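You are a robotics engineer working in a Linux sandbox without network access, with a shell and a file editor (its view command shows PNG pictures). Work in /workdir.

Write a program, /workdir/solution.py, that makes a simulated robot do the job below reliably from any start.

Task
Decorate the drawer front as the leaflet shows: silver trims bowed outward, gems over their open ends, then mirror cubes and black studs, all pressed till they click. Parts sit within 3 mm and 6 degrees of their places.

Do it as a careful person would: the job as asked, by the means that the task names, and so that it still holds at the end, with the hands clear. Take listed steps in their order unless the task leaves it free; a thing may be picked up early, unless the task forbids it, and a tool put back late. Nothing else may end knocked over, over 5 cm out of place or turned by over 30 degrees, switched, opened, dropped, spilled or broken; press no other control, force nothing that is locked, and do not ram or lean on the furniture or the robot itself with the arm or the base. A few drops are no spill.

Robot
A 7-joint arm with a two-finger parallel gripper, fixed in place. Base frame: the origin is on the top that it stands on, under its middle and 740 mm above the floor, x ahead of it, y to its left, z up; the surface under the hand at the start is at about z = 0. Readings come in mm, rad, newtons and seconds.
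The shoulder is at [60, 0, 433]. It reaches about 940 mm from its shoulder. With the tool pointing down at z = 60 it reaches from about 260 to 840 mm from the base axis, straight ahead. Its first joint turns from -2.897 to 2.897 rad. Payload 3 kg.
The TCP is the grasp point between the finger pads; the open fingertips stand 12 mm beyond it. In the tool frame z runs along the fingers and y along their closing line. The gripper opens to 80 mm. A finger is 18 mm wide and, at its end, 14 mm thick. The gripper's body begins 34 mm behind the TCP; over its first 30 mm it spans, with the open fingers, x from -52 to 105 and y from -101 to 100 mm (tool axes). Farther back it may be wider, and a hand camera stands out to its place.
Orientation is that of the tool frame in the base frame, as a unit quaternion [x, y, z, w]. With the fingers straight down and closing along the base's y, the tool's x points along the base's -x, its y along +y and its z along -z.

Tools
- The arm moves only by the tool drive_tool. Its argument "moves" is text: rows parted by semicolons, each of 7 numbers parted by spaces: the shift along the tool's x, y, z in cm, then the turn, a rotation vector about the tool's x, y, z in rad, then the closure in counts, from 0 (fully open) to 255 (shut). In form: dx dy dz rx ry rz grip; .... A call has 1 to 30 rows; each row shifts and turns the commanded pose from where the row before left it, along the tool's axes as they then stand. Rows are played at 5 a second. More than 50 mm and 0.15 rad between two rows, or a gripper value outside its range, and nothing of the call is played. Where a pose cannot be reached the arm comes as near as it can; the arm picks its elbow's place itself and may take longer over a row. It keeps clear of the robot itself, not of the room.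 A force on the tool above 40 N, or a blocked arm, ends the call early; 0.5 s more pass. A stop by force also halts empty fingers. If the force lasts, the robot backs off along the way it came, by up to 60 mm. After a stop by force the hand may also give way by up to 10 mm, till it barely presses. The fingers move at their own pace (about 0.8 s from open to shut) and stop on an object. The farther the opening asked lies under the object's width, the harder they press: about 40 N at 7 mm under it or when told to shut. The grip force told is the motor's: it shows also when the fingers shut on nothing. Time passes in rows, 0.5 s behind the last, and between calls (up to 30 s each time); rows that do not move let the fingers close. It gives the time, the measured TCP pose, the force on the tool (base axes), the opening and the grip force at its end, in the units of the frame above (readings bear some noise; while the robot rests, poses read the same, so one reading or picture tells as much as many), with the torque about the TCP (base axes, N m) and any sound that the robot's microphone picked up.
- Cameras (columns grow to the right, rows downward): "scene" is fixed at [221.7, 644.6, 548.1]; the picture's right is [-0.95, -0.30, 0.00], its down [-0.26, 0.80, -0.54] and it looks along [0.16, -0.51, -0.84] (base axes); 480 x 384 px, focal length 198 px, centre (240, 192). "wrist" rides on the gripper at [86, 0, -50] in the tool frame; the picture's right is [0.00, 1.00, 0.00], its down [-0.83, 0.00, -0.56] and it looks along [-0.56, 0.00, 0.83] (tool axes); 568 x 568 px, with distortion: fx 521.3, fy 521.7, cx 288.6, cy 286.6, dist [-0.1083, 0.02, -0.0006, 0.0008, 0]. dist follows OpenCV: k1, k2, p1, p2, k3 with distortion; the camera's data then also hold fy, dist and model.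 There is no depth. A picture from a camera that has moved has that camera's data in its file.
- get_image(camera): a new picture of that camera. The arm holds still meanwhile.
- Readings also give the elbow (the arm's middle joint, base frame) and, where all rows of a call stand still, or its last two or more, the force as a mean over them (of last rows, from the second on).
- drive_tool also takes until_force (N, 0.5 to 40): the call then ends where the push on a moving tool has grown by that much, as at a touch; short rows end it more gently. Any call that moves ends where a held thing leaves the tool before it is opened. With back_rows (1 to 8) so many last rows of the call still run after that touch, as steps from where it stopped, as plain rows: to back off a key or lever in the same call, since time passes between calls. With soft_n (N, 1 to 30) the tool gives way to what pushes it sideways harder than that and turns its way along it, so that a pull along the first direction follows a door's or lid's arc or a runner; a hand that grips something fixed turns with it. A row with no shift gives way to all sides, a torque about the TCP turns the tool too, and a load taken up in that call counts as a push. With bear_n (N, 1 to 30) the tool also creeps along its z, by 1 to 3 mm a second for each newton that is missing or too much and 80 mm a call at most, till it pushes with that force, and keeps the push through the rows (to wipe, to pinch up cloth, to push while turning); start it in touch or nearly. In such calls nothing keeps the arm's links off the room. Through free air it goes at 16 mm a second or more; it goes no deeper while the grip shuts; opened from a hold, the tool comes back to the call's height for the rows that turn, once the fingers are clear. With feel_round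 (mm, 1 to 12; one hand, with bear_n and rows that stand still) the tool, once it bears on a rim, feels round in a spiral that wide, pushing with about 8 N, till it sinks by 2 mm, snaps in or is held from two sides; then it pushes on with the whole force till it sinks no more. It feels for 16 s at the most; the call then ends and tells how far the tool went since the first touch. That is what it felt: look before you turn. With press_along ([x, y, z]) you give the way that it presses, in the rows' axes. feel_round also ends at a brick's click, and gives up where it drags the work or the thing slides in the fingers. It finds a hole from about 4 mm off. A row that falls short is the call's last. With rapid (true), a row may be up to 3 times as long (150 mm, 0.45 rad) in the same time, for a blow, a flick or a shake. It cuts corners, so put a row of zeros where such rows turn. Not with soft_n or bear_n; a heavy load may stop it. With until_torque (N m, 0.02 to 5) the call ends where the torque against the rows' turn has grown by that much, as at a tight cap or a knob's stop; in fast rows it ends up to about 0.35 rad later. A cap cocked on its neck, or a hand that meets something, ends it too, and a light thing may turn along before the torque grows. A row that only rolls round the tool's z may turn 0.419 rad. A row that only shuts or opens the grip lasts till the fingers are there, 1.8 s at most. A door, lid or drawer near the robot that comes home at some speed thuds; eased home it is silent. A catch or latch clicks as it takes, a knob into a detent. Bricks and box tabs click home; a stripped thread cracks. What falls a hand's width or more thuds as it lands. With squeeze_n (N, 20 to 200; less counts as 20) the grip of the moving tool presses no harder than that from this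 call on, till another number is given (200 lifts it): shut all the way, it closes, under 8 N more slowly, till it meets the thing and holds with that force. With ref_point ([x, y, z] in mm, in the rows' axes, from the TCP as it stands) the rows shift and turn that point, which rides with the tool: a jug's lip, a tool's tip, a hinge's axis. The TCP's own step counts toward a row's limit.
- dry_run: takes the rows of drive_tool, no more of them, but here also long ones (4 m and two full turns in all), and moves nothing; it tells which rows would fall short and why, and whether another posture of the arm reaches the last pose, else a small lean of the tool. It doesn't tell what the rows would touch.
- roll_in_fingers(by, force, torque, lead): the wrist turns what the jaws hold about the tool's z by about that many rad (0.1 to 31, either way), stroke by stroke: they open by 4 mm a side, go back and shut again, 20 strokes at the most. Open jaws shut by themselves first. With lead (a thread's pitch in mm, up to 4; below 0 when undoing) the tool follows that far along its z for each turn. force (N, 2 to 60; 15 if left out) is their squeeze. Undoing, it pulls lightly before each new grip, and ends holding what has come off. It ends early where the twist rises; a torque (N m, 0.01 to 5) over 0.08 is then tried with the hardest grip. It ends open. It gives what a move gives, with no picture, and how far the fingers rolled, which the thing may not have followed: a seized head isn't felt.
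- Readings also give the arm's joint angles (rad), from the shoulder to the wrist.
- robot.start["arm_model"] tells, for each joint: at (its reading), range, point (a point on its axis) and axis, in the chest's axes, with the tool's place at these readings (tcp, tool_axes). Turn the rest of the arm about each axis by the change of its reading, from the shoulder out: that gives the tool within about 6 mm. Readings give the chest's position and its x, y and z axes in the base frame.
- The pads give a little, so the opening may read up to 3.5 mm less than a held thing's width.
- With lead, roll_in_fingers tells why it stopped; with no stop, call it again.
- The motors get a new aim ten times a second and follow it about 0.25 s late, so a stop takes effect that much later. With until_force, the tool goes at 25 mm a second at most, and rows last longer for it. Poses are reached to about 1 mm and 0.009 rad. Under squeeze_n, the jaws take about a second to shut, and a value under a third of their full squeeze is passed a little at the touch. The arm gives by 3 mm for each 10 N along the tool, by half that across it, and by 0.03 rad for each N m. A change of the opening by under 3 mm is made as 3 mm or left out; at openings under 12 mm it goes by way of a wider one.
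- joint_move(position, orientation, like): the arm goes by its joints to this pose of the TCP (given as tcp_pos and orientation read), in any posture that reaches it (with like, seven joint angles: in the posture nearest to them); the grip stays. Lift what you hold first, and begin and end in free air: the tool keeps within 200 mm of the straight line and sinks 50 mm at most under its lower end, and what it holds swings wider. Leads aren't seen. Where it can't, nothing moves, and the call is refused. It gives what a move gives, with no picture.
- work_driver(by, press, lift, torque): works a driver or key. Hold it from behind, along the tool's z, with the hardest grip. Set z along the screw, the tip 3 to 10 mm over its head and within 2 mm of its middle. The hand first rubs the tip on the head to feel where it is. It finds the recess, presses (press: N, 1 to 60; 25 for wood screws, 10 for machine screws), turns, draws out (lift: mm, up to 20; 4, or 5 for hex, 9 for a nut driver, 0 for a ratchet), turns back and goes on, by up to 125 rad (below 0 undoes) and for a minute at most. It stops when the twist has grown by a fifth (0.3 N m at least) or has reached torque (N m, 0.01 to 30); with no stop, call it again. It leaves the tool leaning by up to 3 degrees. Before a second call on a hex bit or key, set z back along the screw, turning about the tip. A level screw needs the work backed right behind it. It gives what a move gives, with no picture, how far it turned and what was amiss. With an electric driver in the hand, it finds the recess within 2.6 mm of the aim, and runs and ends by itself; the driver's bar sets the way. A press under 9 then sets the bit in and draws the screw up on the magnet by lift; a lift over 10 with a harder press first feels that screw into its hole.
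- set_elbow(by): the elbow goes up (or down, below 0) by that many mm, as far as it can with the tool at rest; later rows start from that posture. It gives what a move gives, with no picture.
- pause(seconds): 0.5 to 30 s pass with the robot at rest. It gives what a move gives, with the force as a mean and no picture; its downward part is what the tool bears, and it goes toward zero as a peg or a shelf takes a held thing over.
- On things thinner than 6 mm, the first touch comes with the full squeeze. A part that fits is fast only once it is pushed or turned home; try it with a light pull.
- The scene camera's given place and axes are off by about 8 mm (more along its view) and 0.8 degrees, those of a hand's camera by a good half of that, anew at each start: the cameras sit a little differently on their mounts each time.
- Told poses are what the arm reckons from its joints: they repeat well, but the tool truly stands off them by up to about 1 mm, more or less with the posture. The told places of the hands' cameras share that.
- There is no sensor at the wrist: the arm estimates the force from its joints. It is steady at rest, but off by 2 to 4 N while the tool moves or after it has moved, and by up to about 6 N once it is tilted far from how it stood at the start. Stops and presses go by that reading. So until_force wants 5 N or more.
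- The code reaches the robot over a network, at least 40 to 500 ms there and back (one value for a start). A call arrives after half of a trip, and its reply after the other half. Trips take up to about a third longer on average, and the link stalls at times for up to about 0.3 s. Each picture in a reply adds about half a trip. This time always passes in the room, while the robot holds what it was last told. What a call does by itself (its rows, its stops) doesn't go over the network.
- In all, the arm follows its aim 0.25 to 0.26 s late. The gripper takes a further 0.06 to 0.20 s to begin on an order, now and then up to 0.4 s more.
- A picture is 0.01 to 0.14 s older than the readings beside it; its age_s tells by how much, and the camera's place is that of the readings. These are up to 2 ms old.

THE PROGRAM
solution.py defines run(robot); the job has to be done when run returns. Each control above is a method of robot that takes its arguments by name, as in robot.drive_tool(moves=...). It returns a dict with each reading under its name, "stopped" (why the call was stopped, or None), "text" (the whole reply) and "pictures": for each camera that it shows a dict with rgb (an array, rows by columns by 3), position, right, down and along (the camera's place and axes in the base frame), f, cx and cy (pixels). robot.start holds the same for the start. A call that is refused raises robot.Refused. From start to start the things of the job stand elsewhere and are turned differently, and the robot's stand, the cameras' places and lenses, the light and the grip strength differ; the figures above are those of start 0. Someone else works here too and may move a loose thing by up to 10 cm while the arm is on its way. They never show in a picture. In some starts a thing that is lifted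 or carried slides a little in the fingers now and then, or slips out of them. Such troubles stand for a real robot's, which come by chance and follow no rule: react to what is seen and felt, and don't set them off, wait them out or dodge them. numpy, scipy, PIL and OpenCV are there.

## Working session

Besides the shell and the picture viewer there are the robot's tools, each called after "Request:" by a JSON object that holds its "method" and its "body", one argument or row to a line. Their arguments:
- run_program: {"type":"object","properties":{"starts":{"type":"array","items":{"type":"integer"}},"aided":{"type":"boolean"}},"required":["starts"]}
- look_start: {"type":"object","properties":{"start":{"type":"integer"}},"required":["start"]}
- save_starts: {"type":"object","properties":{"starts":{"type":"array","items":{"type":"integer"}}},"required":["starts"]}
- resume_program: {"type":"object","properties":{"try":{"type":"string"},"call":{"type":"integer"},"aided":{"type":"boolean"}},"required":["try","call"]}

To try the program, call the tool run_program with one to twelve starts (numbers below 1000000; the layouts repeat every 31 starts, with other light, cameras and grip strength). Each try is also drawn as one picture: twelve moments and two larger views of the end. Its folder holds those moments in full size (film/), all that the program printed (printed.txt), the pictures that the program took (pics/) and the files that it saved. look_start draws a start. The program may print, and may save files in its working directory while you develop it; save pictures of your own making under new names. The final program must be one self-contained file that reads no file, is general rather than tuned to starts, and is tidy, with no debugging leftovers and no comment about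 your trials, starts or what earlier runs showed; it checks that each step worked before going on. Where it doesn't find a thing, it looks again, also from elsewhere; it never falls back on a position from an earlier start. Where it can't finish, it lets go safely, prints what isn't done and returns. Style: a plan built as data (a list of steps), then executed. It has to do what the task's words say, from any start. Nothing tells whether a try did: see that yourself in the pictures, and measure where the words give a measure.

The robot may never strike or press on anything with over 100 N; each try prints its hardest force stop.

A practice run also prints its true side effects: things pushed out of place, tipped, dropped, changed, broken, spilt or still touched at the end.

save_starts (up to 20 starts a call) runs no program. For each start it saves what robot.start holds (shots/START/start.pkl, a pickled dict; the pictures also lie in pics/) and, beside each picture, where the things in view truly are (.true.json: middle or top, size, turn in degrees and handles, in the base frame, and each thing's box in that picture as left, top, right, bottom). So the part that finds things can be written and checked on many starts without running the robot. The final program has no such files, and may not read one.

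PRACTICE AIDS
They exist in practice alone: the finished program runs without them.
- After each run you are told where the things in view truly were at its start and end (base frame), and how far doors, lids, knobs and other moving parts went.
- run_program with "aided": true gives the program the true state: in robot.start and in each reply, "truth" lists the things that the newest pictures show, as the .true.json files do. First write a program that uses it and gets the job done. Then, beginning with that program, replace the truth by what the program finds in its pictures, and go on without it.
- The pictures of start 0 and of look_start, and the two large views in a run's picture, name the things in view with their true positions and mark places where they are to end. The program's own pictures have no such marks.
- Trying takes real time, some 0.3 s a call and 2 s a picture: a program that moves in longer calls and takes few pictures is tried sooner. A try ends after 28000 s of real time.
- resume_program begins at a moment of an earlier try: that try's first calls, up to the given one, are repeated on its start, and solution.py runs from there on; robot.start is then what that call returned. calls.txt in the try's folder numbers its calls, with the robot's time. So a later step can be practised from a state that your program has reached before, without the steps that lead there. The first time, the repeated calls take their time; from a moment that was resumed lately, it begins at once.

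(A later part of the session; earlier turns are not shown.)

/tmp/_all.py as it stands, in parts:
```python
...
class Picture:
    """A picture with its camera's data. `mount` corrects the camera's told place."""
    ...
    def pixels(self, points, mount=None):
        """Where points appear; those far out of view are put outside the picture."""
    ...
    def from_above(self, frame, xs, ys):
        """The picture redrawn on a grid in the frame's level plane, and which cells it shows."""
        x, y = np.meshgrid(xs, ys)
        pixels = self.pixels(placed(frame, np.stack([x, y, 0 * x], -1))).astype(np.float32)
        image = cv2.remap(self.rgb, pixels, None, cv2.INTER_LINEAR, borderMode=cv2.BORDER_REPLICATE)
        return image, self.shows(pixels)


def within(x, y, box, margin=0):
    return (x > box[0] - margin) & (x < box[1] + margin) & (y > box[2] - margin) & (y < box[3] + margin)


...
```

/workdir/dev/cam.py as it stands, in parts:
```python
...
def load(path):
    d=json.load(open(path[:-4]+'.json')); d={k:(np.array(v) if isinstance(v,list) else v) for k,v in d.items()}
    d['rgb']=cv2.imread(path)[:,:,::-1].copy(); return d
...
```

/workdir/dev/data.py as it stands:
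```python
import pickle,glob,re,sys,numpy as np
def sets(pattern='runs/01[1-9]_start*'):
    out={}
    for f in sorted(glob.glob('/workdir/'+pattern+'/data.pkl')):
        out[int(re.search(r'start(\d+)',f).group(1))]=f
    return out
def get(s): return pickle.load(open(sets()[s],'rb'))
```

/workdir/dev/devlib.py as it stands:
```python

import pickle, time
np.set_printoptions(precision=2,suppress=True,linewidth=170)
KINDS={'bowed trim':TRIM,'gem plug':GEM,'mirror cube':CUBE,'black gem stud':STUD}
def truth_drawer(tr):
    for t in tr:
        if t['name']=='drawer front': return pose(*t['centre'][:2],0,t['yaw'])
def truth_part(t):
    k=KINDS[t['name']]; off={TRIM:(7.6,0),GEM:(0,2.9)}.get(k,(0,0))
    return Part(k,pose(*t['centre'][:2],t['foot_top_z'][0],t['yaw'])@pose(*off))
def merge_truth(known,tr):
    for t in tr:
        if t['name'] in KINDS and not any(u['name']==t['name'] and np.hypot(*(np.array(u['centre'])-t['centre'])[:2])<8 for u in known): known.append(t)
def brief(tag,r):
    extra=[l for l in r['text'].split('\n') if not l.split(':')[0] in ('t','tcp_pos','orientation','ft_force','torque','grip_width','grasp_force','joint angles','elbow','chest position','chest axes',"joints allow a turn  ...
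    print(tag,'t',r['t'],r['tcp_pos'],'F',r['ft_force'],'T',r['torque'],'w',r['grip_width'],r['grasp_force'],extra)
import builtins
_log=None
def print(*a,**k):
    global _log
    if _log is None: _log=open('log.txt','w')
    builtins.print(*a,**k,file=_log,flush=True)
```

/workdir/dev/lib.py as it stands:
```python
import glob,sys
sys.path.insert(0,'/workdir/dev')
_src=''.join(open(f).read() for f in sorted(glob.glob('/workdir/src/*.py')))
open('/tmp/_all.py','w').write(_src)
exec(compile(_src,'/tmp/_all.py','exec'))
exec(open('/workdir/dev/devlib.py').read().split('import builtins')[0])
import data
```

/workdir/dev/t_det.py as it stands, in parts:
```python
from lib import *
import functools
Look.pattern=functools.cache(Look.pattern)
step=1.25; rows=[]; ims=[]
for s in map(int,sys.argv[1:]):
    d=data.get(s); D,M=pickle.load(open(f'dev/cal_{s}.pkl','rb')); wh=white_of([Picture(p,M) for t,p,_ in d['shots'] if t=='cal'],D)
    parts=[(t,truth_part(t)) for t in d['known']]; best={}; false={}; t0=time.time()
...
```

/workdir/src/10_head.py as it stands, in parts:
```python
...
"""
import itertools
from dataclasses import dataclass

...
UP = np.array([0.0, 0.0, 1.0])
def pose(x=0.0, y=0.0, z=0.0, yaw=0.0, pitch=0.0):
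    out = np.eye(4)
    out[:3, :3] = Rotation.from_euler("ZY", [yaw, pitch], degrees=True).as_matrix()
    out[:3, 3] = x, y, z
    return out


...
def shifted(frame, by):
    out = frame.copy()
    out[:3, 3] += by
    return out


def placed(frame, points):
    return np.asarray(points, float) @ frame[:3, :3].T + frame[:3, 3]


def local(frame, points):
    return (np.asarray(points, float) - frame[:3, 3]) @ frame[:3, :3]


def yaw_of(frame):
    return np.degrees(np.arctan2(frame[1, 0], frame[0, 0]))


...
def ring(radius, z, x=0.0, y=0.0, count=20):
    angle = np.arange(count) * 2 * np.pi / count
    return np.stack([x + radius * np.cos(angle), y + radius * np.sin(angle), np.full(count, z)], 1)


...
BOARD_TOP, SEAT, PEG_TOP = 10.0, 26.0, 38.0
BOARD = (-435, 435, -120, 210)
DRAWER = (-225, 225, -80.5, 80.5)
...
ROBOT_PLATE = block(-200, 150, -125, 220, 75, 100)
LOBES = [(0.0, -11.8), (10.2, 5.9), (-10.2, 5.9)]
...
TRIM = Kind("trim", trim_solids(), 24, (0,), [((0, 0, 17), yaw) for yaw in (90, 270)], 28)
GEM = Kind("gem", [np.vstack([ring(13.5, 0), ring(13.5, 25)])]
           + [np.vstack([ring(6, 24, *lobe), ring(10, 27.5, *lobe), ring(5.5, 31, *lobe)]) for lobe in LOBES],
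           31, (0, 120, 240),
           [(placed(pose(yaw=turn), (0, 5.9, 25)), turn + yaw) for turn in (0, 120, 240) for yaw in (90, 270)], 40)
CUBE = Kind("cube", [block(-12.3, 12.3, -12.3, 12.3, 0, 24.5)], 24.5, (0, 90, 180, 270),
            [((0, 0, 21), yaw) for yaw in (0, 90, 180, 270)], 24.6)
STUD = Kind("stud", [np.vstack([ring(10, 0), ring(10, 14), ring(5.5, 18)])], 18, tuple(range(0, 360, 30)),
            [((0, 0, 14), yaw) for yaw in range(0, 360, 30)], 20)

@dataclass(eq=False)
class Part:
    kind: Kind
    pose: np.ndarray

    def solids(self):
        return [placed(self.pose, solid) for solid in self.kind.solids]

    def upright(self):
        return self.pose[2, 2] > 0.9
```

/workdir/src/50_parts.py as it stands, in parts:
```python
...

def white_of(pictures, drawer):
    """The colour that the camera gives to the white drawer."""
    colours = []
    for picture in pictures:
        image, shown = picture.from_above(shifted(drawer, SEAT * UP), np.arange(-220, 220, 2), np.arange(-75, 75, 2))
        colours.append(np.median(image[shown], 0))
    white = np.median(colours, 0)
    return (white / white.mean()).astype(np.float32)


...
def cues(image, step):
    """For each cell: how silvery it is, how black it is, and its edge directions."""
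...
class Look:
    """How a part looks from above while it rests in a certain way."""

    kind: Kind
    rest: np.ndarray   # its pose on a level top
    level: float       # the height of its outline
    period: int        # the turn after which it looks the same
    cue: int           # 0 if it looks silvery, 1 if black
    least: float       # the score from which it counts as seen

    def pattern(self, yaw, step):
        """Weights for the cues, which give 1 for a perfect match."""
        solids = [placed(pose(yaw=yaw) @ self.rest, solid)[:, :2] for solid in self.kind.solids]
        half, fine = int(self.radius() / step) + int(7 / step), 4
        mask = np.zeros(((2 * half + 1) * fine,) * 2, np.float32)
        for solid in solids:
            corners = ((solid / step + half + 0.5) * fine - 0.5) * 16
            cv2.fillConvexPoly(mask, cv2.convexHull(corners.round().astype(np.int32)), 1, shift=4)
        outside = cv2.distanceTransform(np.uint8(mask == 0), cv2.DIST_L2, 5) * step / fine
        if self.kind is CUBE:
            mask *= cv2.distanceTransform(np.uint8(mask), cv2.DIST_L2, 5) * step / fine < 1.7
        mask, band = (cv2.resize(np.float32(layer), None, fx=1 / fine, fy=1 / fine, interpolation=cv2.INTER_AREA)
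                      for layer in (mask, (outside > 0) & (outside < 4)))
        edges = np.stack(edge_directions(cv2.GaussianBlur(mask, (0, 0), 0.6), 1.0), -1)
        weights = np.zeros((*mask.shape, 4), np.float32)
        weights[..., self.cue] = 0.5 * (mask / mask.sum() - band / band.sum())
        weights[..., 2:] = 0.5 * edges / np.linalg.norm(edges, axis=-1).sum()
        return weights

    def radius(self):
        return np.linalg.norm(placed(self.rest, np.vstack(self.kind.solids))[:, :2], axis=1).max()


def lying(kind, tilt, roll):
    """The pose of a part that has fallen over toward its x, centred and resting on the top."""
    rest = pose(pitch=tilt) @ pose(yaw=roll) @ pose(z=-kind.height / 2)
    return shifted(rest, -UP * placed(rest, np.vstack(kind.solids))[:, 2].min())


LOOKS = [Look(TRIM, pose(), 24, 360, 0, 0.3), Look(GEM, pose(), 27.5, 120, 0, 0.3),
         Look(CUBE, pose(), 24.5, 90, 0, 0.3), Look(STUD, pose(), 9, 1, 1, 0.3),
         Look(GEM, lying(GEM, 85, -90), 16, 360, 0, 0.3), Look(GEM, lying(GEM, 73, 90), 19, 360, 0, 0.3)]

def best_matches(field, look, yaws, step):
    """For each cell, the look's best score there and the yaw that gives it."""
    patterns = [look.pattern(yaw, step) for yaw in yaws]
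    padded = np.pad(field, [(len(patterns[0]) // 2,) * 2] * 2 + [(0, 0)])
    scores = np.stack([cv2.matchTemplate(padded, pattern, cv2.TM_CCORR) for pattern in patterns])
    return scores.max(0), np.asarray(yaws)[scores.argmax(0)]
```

View /workdir/dev/a.png

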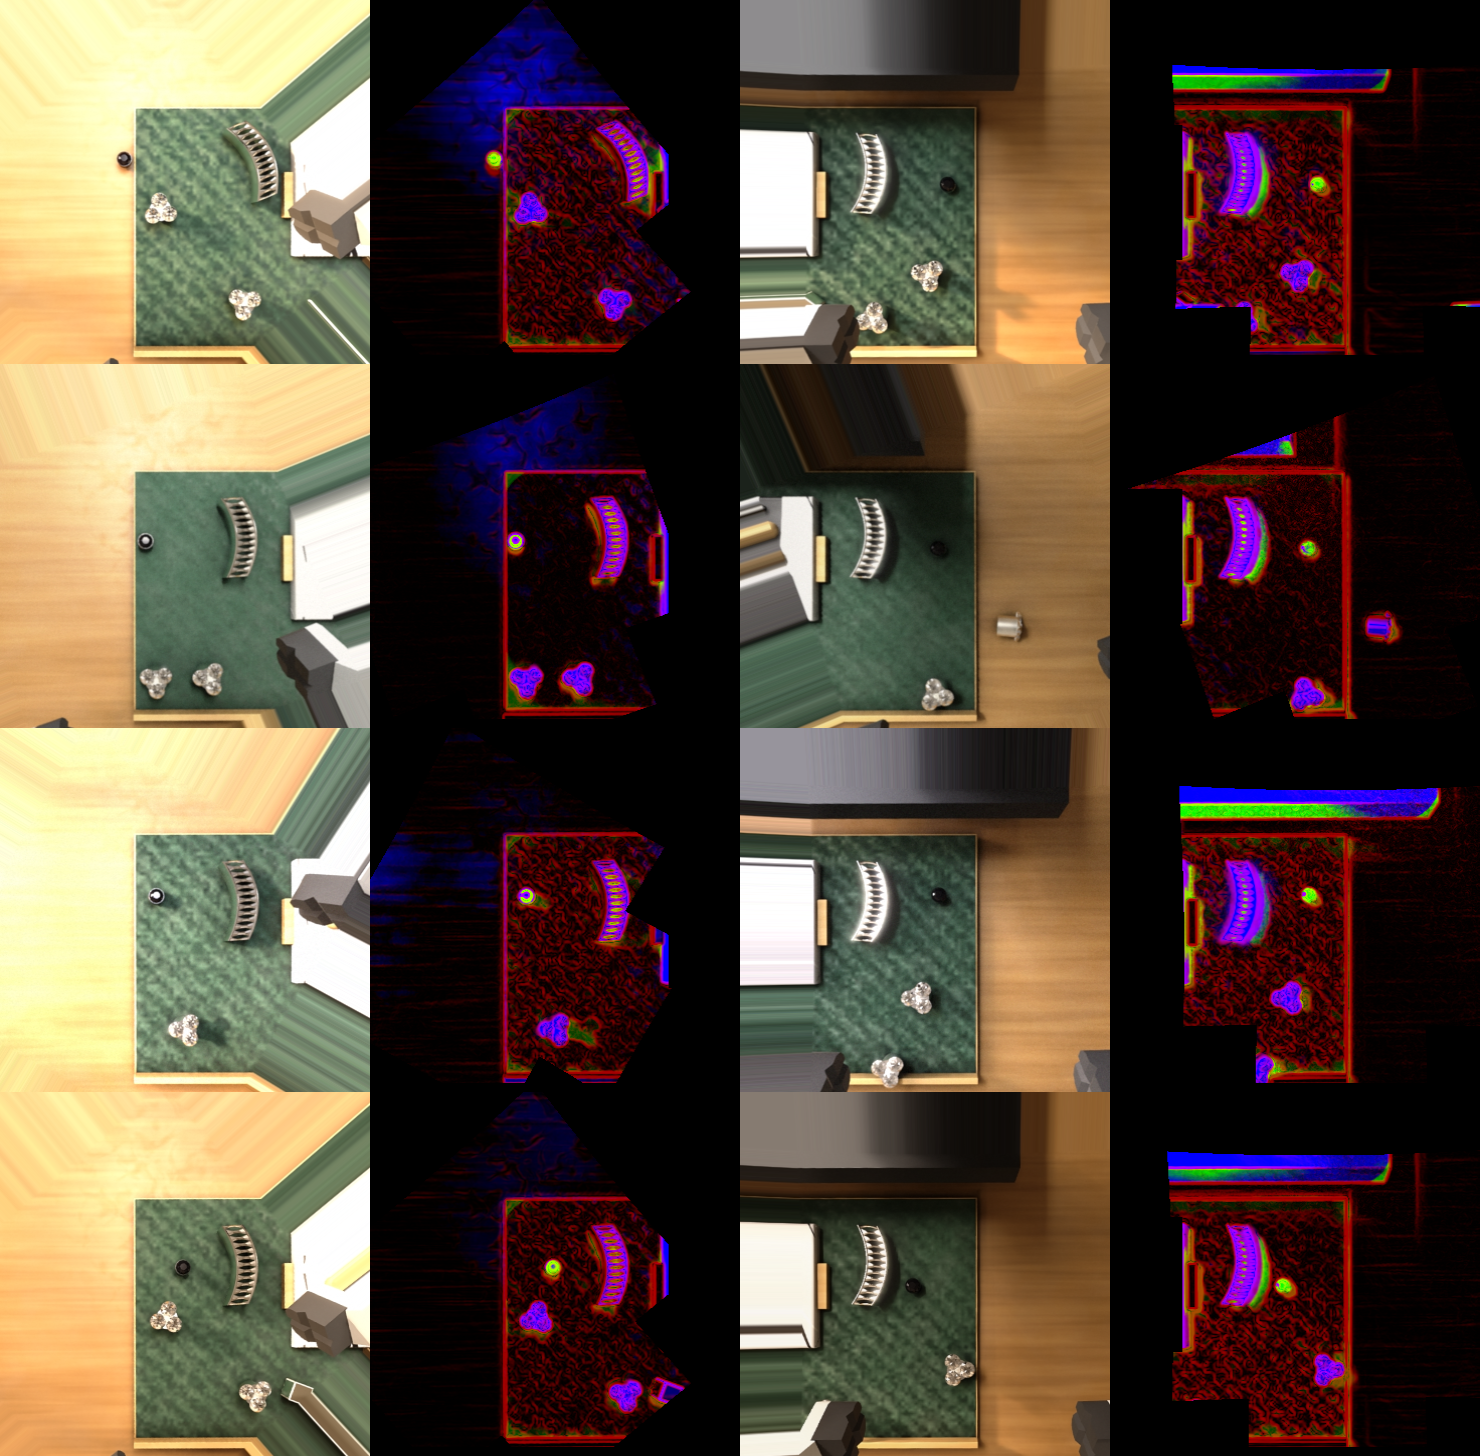

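```bash
cd /workdir; python - <<'EOF'
s=open('src/50_parts.py').read()
s=s[:s.index("def best_matches")]
s=s.replace("    def pattern(self, yaw, step):","    @functools.cache\n    def pattern(self, yaw, step):")
s+='''@dataclass(eq=False)
class Sighting:
    score: float
    look: Look
    place: np.ndarray   # level, on the top that the part rests on

    def part(self):
        return Part(self.look.kind, self.place @ self.look.rest)


def support(drawer, point):
    """The height of the top under this point."""
    x, y, _ = local(drawer, point)
    return SEAT if within(x, y, DRAWER) else BOARD_TOP if within(x, y, BOARD) else 0.0


def in_view(picture, drawer, xs, ys, height):
    """The picture from above in the drawer's frame, and the cells in which loose parts can show."""
    frame = shifted(drawer, height * UP)
    image, shown = picture.from_above(frame, xs, ys)
    x, y = np.meshgrid(xs, ys)
    cells, eye = placed(frame, np.stack([x, y, 0 * x], -1)), picture.eye()
    plate = (*ROBOT_PLATE[[0, -1], 0], *ROBOT_PLATE[[0, -1], 1])
    for level in ROBOT_PLATE[[0, -1], 2]:
        crossing = cells + (eye - cells) * (level - height) / (eye[2] - height)
        shown &= ~within(crossing[..., 0], crossing[..., 1], plate, 6)
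    return image, shown & ~within(x, y, DRAWER, 4) & (y < 215)


def sight(picture, white, drawer, box, looks, floor=BOARD_TOP):
    """The parts that a picture shows with their middles in this box of the drawer's frame, best first."""
    step, found = 1.25, []
    for look in looks:
        half = len(look.pattern(0, step)) // 2
        xs, ys = (np.arange(low - half * step, high + half * step, step) for low, high in (box[:2], box[2:]))
        image, shown = in_view(picture, drawer, xs, ys, floor + look.level)
        field = cues(image / white, step) * shown[..., None]
        yaws = range(0, look.period, 4 if look.kind is TRIM else 10)
        scores = np.stack([cv2.matchTemplate(field, look.pattern(yaw, step), cv2.TM_CCORR) for yaw in yaws])
        best = scores.max(0)
        for row, column in np.argwhere((best > look.least) & (best == ndimage.maximum_filter(best, 11))):
            point, eye = placed(drawer, (xs[column + half], ys[row + half], floor + look.level)), picture.eye()
            top = support(drawer, point)
            point += (point - eye) * (top - floor) / (point[2] - eye[2])
            place = pose(*point[:2], top, yaw_of(drawer) + yaws[scores[:, row, column].argmax()])
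            found.append(Sighting(best[row, column], look, place))
    return distinct(found)


def overlap(a, b):
    """Whether two parts would stand in each other."""
    middles = [np.array([solid.mean(0)[:2] for solid in part.solids()]) for part in (a, b)]
    return np.linalg.norm(middles[0][:, None] - middles[1], axis=-1).min() < 17


def distinct(sightings):
    kept = []
    for sighting in sorted(sightings, key=lambda entry: -entry.score):
        if not any(overlap(sighting.part(), other.part()) for other in kept):
            kept.append(sighting)
    return kept


def sharpen(picture, white, sighting):
    """The same sighting, fitted to a fraction of a millimetre."""
    step, look = 0.4, sighting.look
    pattern = look.pattern(0, step)
    half = len(pattern) // 2
    span = np.arange(-half - 60, half + 61) * step
    image, shown = picture.from_above(shifted(sighting.place, look.level * UP), span, span)
    field = cues(image / white, step) * shown[..., None]

    def misfit(values):
        warp = cv2.getRotationMatrix2D((half, half), -values[2], 1)
        warp[:, 2] += 60 + values[:2] / step
        window = cv2.warpAffine(field, warp, pattern.shape[:2], flags=cv2.INTER_LINEAR | cv2.WARP_INVERSE_MAP)
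        return -float((window * pattern).sum())

    turn = 0 if look.period == 1 else 60 / look.radius()
    simplex = [[-0.5, -0.5, -turn / 2], [1, 0, 0], [0, 1, 0], [0, 0, turn]]
    fit = optimize.minimize(misfit, np.zeros(3), method="Nelder-Mead",
                            options={"initial_simplex": simplex, "xatol": 0.03, "fatol": 1e-4})
    return Sighting(-fit.fun, look, sighting.place @ pose(*fit.x[:2], 0, fit.x[2]))

'''
open('src/50_parts.py','w').write(s)
s=open('src/10_head.py').read()
s=s.replace("import itertools\n","import functools\nimport itertools\n")
open('src/10_head.py','w').write(s)
EOF
cat > dev/t_fine.py <<'EOF'
from lib import *
rows=[];ims=[]
for s in sorted(data.sets()):
    d=data.get(s); D,M=pickle.load(open(f'dev/cal_{s}.pkl','rb')); wh=white_of([Picture(p,M) for t,p,_ in d['shots'] if t=='cal'],D)
    prev=None
    for tag,p,_ in d['shots']:
        if not isinstance(tag,tuple): continue
        t=tag[1]; q=truth_part(t); P=Picture(p,M); c=local(D,t['centre'])
        f=sight(P,wh,D,(c[0]-25,c[0]+25,c[1]-25,c[1]+25),LOOKS,support(D,t['centre']))
        if not f: print(s,tag[0],'NONE',t['name']); continue
        g=sharpen(P,wh,f[0]); L=g.look; Tt=D@np.linalg.inv(d['D'])@q.pose
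        E=np.linalg.inv(Tt)@g.place; wrap=lambda a:(a+L.period/2)%L.period-L.period/2
        if tag[0]=='close': prev=(g,f[0].score,E)
        else:
            E2=np.linalg.inv(prev[0].place)@g.place; v=local(prev[0].place,P.eye()); v=v[:2]/np.linalg.norm(v[:2])
            rows.append((LOOKS.index(prev[0].look),'%2d %s%s sc %.2f %.2f | %.2f %.2f  vs truth %s %5.1f | slant-close along %.2f across %.2f yaw %.1f'%(s,q.kind.name,LOOKS.index(L),prev[1],prev[0].score,f[0].score,g.score,prev[2][:2,3],wrap(yaw_of(prev[2])),E2[:2,3]@v,E2[0,3]*v[1]-E2[1,3]*v[0],wrap(yaw_of(E2)))))
        if t['tilt']>3 or s in(0,6):
            im=cv2.resize(p['rgb'][:,:,::-1],None,fx=2,fy=2)
            for so in g.part().solids(): cv2.polylines(im,[cv2.convexHull((P.pixels(so)*2+.5).round().astype(np.int32))],True,(0,0,255))
            ims.append(im[408:728,408:728])
for r in sorted(rows,key=lambda r:r[0]): print(r[1])
while len(ims)%6: ims.append(ims[0]*0)
cv2.imwrite('dev/a.png',np.vstack([np.hstack(ims[i:i+6]) for i in range(0,len(ims),6)]))
EOF
python dev/t_fine.py
```

```text
 0 trim0 sc 0.75 0.73 | 0.61 0.61  vs truth [0.45 0.38]  -0.3 | slant-close along -0.14 across 0.13 yaw 0.3
 1 trim0 sc 0.71 0.70 | 0.50 0.46  vs truth [0.71 0.33]  -0.0 | slant-close along 0.28 across -0.95 yaw -0.3
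 2 trim0 sc 0.76 0.76 | 0.64 0.63  vs truth [0.31 0.7 ]  -0.0 | slant-close along -0.01 across 0.01 yaw 0.0
 3 trim0 sc 0.69 0.69 | 0.56 0.52  vs truth [ 0.83 -0.71]   0.0 | slant-close along 0.01 across -0.19 yaw -0.4
 4 trim0 sc 0.73 0.70 | 0.59 0.59  vs truth [0.35 0.56]  -0.3 | slant-close along -0.20 across 0.29 yaw 0.3
 5 trim0 sc 0.67 0.71 | 0.43 0.48  vs truth [0.69 0.69]  -0.6 | slant-close along 0.64 across -0.03 yaw 0.8
 6 trim0 sc 0.66 0.68 | 0.42 0.36  vs truth [ 0.71 -0.51]   0.0 | slant-close along 2.37 across -0.98 yaw -0.4
 7 trim0 sc 0.75 0.73 | 0.66 0.65  vs truth [0.45 0.25]  -0.0 | slant-close along 0.19 across -0.11 yaw -0.3
 8 trim0 sc 0.74 0.71 | 0.65 0.66  vs truth [0.56 0.41]   0.0 | slant-close along 0.03 across 0.02 yaw -0.0
 9 trim0 sc 0.67 0.71 | 0.68 0.66  vs truth [ 0.52 -0.07]  -0.0 | slant-close along 0.24 across 0.09 yaw 0.3
10 trim0 sc 0.74 0.72 | 0.66 0.67  vs truth [0.18 0.49]  -0.0 | slant-close along 0.03 across -0.12 yaw -0.3
11 trim0 sc 0.69 0.70 | 0.59 0.61  vs truth [0.57 0.63]  -0.3 | slant-close along -0.40 across -0.22 yaw -0.0
12 trim0 sc 0.74 0.74 | 0.62 0.63  vs truth [-0.93  0.59]  -0.0 | slant-close along 1.90 across -0.17 yaw 0.3
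 0 gem1 sc 0.76 0.76 | 0.72 0.73  vs truth [0.73 0.18]  -0.2 | slant-close along 1.55 across 0.17 yaw -0.1
 1 gem1 sc 0.77 0.79 | 0.45 0.47  vs truth [0.27 0.37]  -0.1 | slant-close along 2.20 across -0.15 yaw 0.1
 2 gem1 sc 0.81 0.85 | 0.75 0.74  vs truth [-0.75 -0.16]   0.4 | slant-close along 1.62 across 0.19 yaw 0.4
 3 gem1 sc 0.81 0.83 | 0.78 0.77  vs truth [0.58 0.66]   0.2 | slant-close along 2.81 across -0.19 yaw -1.2
 6 gem1 sc 0.77 0.79 | 0.63 0.64  vs truth [-0.54  0.39]   0.1 | slant-close along 1.58 across 0.06 yaw -0.0
 7 gem1 sc 0.71 0.72 | 0.77 0.77  vs truth [-0.68 -0.14]   0.0 | slant-close along 1.06 across -0.33 yaw 0.2
 8 gem1 sc 0.70 0.71 | 0.79 0.81  vs truth [-0.2   0.03]   0.1 | slant-close along 1.25 across -0.02 yaw -0.1
10 gem1 sc 0.77 0.78 | 0.68 0.64  vs truth [-0.46 -1.49]  -0.2 | slant-close along 3.20 across 0.41 yaw 0.3
11 gem1 sc 0.76 0.79 | 0.70 0.76  vs truth [-0.72  0.47]  -0.5 | slant-close along 1.30 across -0.19 yaw -0.0
 0 cube2 sc 0.66 0.82 | 0.57 0.68  vs truth [ 0.12 -0.2 ]  -0.5 | slant-close along 0.12 across -0.05 yaw 0.1
 1 cube2 sc 0.67 0.86 | 0.65 0.69  vs truth [-0.12 -0.02]  -0.1 | slant-close along -0.21 across -0.23 yaw -0.1
 2 cube2 sc 0.62 0.75 | 0.68 0.80  vs truth [ 0.22 -0.04]  -0.1 | slant-close along 0.09 across 0.28 yaw -0.1
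 3 cube2 sc 0.73 0.85 | 0.68 0.75  vs truth [ 0.56 -0.6 ]  -0.0 | slant-close along -0.22 across 0.11 yaw -0.9
 4 cube2 sc 0.71 0.88 | 0.41 0.32  vs truth [-0.02  0.14]  -0.0 | slant-close along 0.08 across -0.28 yaw -0.0
 5 cube2 sc 0.65 0.85 | 0.63 0.76  vs truth [-0.14  0.34]   0.1 | slant-close along 0.00 across -0.21 yaw -0.0
 6 cube2 sc 0.73 0.87 | 0.66 0.74  vs truth [0.05 0.31]   0.2 | slant-close along 0.36 across -0.03 yaw 0.0
 7 cube2 sc 0.64 0.79 | 0.68 0.80  vs truth [-0.15 -0.01]   0.2 | slant-close along 0.24 across -0.03 yaw -0.0
 8 cube2 sc 0.66 0.86 | 0.60 0.72  vs truth [-0.13  0.17]   0.1 | slant-close along 0.51 across 0.08 yaw 0.3
 9 cube2 sc 0.66 0.87 | 0.65 0.79  vs truth [0.05 0.35]  -0.2 | slant-close along 0.06 across -0.00 yaw -0.2
10 cube2 sc 0.68 0.89 | 0.62 0.77  vs truth [-0.12 -0.11]   0.1 | slant-close along 0.27 across 0.11 yaw -0.2
11 cube2 sc 0.60 0.79 | 0.72 0.86  vs truth [0.01 0.24]  -1.0 | slant-close along 0.47 across 0.32 yaw -0.0
12 cube2 sc 0.62 0.80 | 0.64 0.79  vs truth [ 0.19 -0.16]  -0.4 | slant-close along 0.58 across -0.27 yaw 0.1
 0 stud3 sc 0.76 0.78 | 0.67 0.63  vs truth [-0.15 -0.4 ]   0.0 | slant-close along -2.78 across 0.45 yaw 0.0
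 1 stud3 sc 0.75 0.79 | 0.63 0.64  vs truth [0.32 0.65]  -0.0 | slant-close along -5.23 across 0.38 yaw 0.0
 2 stud3 sc 0.84 0.84 | 0.75 0.71  vs truth [ 0.21 -0.26]   0.0 | slant-close along -6.54 across 0.21 yaw 0.0
 3 stud3 sc 0.82 0.83 | 0.79 0.82  vs truth [0.58 0.34]   0.0 | slant-close along -1.87 across -0.04 yaw -0.0
 4 stud3 sc 0.83 0.80 | 0.74 0.75  vs truth [-0.19 -0.3 ]   0.0 | slant-close along -3.57 across -0.45 yaw 0.0
 5 stud3 sc 0.81 0.81 | 0.66 0.64  vs truth [-0.68  0.06]   0.0 | slant-close along -6.74 across 0.48 yaw 0.0
 6 stud3 sc 0.78 0.80 | 0.72 0.71  vs truth [-0.24  0.31]  -0.0 | slant-close along -4.71 across -0.19 yaw 0.0
 7 stud3 sc 0.82 0.83 | 0.73 0.75  vs truth [ 0.1  -0.69]   0.0 | slant-close along -2.35 across 0.58 yaw 0.0
 8 stud3 sc 0.80 0.81 | 0.78 0.79  vs truth [-0.08  0.16]   0.0 | slant-close along -2.91 across -0.30 yaw 0.0
 9 stud3 sc 0.78 0.79 | 0.64 0.66  vs truth [-0.35  0.09]   0.0 | slant-close along -3.06 across 0.89 yaw 0.0
10 stud3 sc 0.81 0.82 | 0.65 0.62  vs truth [-0.24 -0.47]  -0.0 | slant-close along -6.25 across 0.31 yaw 0.0
11 stud3 sc 0.81 0.82 | 0.74 0.73  vs truth [-0.5  -0.38]   0.0 | slant-close along -2.35 across 0.23 yaw 0.0
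12 stud3 sc 0.78 0.79 | 0.71 0.69  vs truth [0.21 0.64]   0.0 | slant-close along -3.32 across 0.56 yaw 0.0
 4 gem4 sc 0.50 0.55 | 0.38 0.31  vs truth [ 2.6  -1.87] -79.1 | slant-close along -11.56 across 5.08 yaw -175.0
 9 gem4 sc 0.48 0.51 | 0.32 0.31  vs truth [ 2.26 -0.8 ] -79.3 | slant-close along -14.61 across -2.86 yaw 152.2
12 gem5 sc 0.50 0.55 | 0.47 0.41  vs truth [ 1.69 -1.52] -78.4 | slant-close along -5.16 across -0.60 yaw -28.6
 5 gem4 sc 0.48 0.46 | 0.41 0.37  vs truth [-3.46 -1.27]  51.7 | slant-close along -10.68 across -2.56 yaw -29.8
```

View /workdir/dev/a.png

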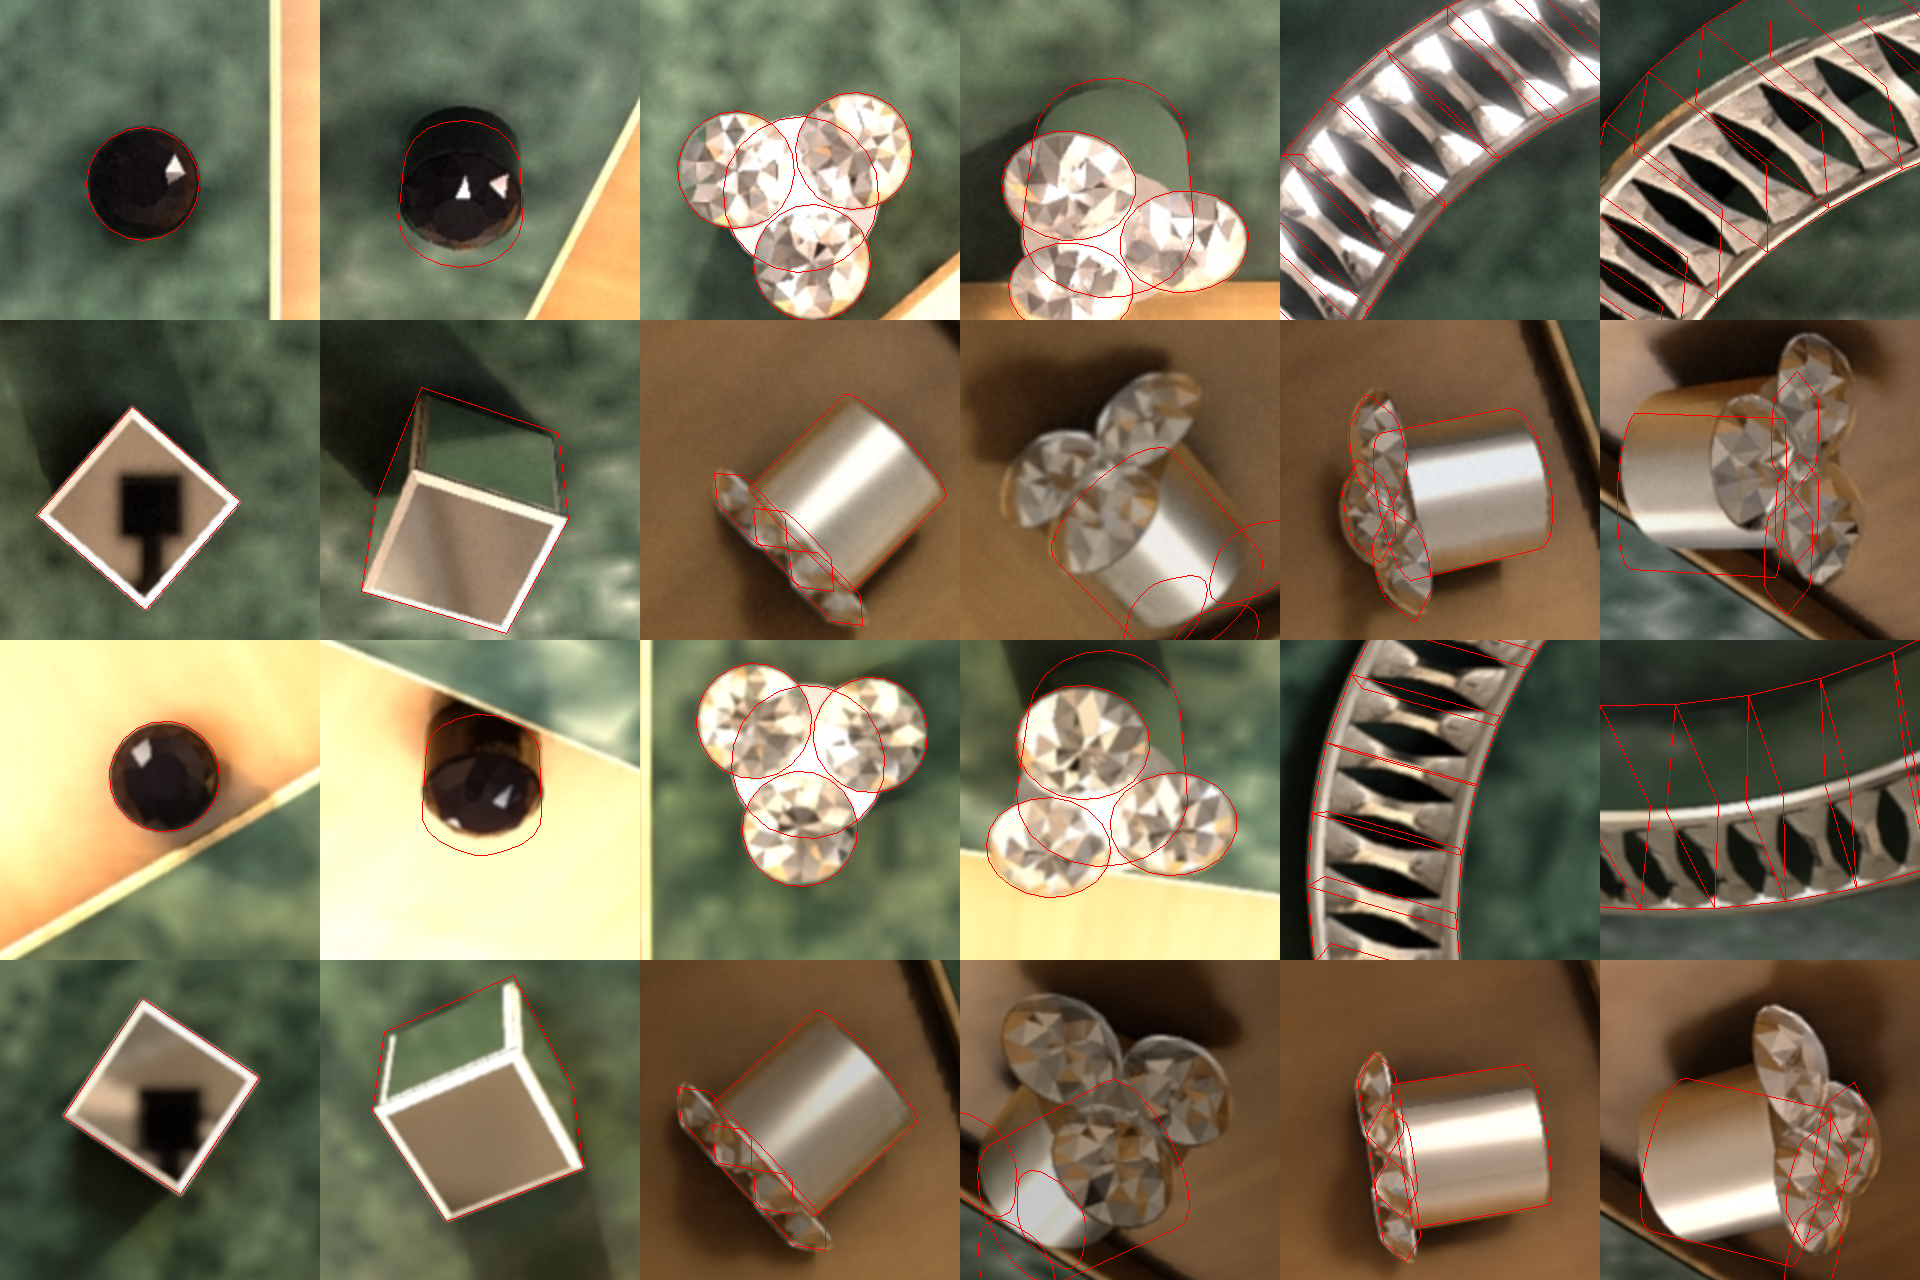

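```bash
cd /workdir; python - <<'EOF'
s=open('src/10_head.py').read()
s=s.replace("[np.vstack([ring(6, 24, *lobe), ring(10, 27.5, *lobe), ring(5.5, 31, *lobe)]) for lobe in LOBES]","[np.vstack([ring(10, 25, *lobe), ring(10, 26, *lobe), ring(5.5, 30, *lobe)]) for lobe in LOBES]").replace("ring(13.5, 25)","ring(13.5, 24.5)")
s=s.replace("ring(10, 14), ring(5.5, 18)","ring(10, 13), ring(5.5, 18)")
open('src/10_head.py','w').write(s)
s=open('src/50_parts.py').read()
a=s.index("    @functools.cache"); b=s.index("        half, fine")
s=s[:a]+'''    @functools.cache
    def pattern(self, yaw, step, eye=(0, 0, 1e6)):
        """Weights for the cues, which give 1 for a perfect match; the eye is in the frame of its place."""
        solids = [placed(pose(yaw=yaw) @ self.rest, solid) for solid in self.kind.solids]
        if self.cue == SILVERY and self.rest[2, 2] == 1:   # upright sides only mirror what is around them
            solids = [solid[solid[:, 2] > self.level - 2] for solid in solids]
        solids = [(eye + (solid - eye) * (self.level - eye[2]) / (solid[:, 2:] - eye[2]))[:, :2] for solid in solids]
'''+s[b:]
s=s.replace("int(7 / step)","int(9 / step)")
s=s.replace("    cue: int           # 0 if it looks silvery, 1 if black","    cue: int")
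s=s.replace("def white_of","SILVERY, BLACK = 0, 1\n\n\ndef white_of")
a=s.index("LOOKS = "); b=s.index("@dataclass(eq=False)\nclass Sighting")
s=s[:a]+'''LOOKS = [Look(TRIM, pose(), 24, 360, SILVERY, 0.42), Look(GEM, pose(), 25.5, 120, SILVERY, 0.45),
         Look(CUBE, pose(), 24.5, 90, SILVERY, 0.48), Look(STUD, pose(), 10, 1, BLACK, 0.45),
         Look(GEM, lying(GEM, 84, -90), 16, 360, SILVERY, 0.38), Look(GEM, lying(GEM, 71, 90), 19, 360, SILVERY, 0.38)]


'''+s[b:]
s=s.replace("    pattern = look.pattern(0, step)\n    half = len(pattern) // 2\n    span","    pattern = look.pattern(0, step, tuple(local(sighting.place, picture.eye())))\n    half = len(pattern) // 2\n    span")
s=s.replace("    return distinct(found)\n","    return found\n")
open('src/50_parts.py','w').write(s)
s=open('dev/t_fine.py').read()
s=s.replace("g=sharpen(P,wh,f[0]);","f=sorted(f,key=lambda e:-e.score); gs=sorted([sharpen(P,wh,e) for e in f[:3] if e.score>f[0].score-.1],key=lambda e:-e.score); g=gs[0]; t['tilt']>3 and print(s,t['tilt'],tag[0],[(LOOKS.index(e.look),round(e.score,2)) for e in gs]);")
s=s.replace("if t['tilt']>3 or s in(0,6):","if t['tilt']>3 and tag[0]=='close':")
s=s.replace("for r in sorted(rows,key=lambda r:r[0]): print(r[1])","for r in sorted(rows,key=lambda r:r[0]):\n    if r[0] in(1,3): print(r[1])")
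open('dev/t_fine.py','w').write(s)
EOF
python dev/t_fine.py
```

```text
4 83 close [(4, np.float64(0.56)), (5, np.float64(0.46))]
4 83 slant [(4, np.float64(0.19))]
5 70 close [(5, np.float64(0.5)), (4, np.float64(0.38))]
5 70 slant [(4, np.float64(0.27))]
6 slant NONE bowed trim
9 83 close [(4, np.float64(0.51)), (5, np.float64(0.41))]
9 slant NONE gem plug
12 83 close [(4, np.float64(0.56)), (5, np.float64(0.39))]
12 83 slant [(5, np.float64(0.32)), (4, np.float64(0.26))]
 0 gem1 sc 0.76 0.76 | 0.75 0.74  vs truth [0.78 0.15]  -0.4 | slant-close along -0.14 across 0.17 yaw 0.1
 1 gem1 sc 0.77 0.79 | 0.46 0.46  vs truth [0.26 0.44]  -0.0 | slant-close along -0.70 across 0.01 yaw 0.5
 2 gem1 sc 0.80 0.83 | 0.74 0.75  vs truth [-0.72 -0.16]   0.4 | slant-close along -0.02 across 0.21 yaw 0.4
 3 gem1 sc 0.82 0.81 | 0.76 0.74  vs truth [0.65 0.77]   0.1 | slant-close along 0.37 across -0.30 yaw 0.3
 6 gem1 sc 0.77 0.78 | 0.64 0.64  vs truth [-0.55  0.44]   0.0 | slant-close along 0.14 across 0.07 yaw -0.2
 7 gem1 sc 0.72 0.72 | 0.77 0.78  vs truth [-0.69 -0.19]   0.1 | slant-close along -0.54 across -0.27 yaw 0.1
 8 gem1 sc 0.71 0.72 | 0.80 0.82  vs truth [-0.18 -0.  ]   0.0 | slant-close along -0.42 across 0.14 yaw -0.0
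10 gem1 sc 0.78 0.78 | 0.70 0.64  vs truth [-0.46 -1.41]  -0.3 | slant-close along 0.42 across 0.37 yaw 0.4
11 gem1 sc 0.76 0.79 | 0.68 0.74  vs truth [-0.63  0.49]  -0.6 | slant-close along -0.08 across -0.22 yaw 0.4
 0 stud3 sc 0.76 0.78 | 0.65 0.71  vs truth [-0.36 -0.08]   0.0 | slant-close along -0.54 across 0.31 yaw 0.0
 1 stud3 sc 0.75 0.79 | 0.64 0.71  vs truth [0.34 0.27]  -0.0 | slant-close along -0.71 across 0.05 yaw 0.0
 2 stud3 sc 0.84 0.82 | 0.76 0.59  vs truth [ 0.2  -0.27]   0.0 | slant-close along 0.16 across 0.22 yaw 0.0
 3 stud3 sc 0.82 0.82 | 0.79 0.73  vs truth [0.58 0.34]   0.0 | slant-close along -0.04 across -0.02 yaw -0.0
 4 stud3 sc 0.83 0.78 | 0.73 0.69  vs truth [-0.4  -0.23]   0.0 | slant-close along -1.11 across -0.12 yaw 0.0
 5 stud3 sc 0.82 0.83 | 0.68 0.71  vs truth [-0.69  0.06]   0.0 | slant-close along -0.74 across 0.63 yaw 0.0
 6 stud3 sc 0.78 0.79 | 0.73 0.59  vs truth [-0.29  0.28]  -0.0 | slant-close along -0.16 across -0.04 yaw 0.0
 7 stud3 sc 0.83 0.82 | 0.75 0.79  vs truth [ 0.11 -0.68]   0.0 | slant-close along 0.22 across 0.48 yaw 0.0
 8 stud3 sc 0.81 0.82 | 0.80 0.74  vs truth [-0.06  0.16]   0.0 | slant-close along -0.43 across 0.01 yaw 0.0
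 9 stud3 sc 0.77 0.77 | 0.62 0.72  vs truth [-0.39  0.11]   0.0 | slant-close along 0.30 across 0.49 yaw 0.0
10 stud3 sc 0.81 0.83 | 0.66 0.72  vs truth [-0.2  -0.47]  -0.0 | slant-close along -0.47 across 0.32 yaw 0.0
11 stud3 sc 0.81 0.81 | 0.74 0.70  vs truth [-0.5  -0.37]   0.0 | slant-close along -0.08 across 0.01 yaw 0.0
12 stud3 sc 0.79 0.79 | 0.70 0.77  vs truth [0.42 0.32]   0.0 | slant-close along -0.52 across 0.50 yaw 0.0
```

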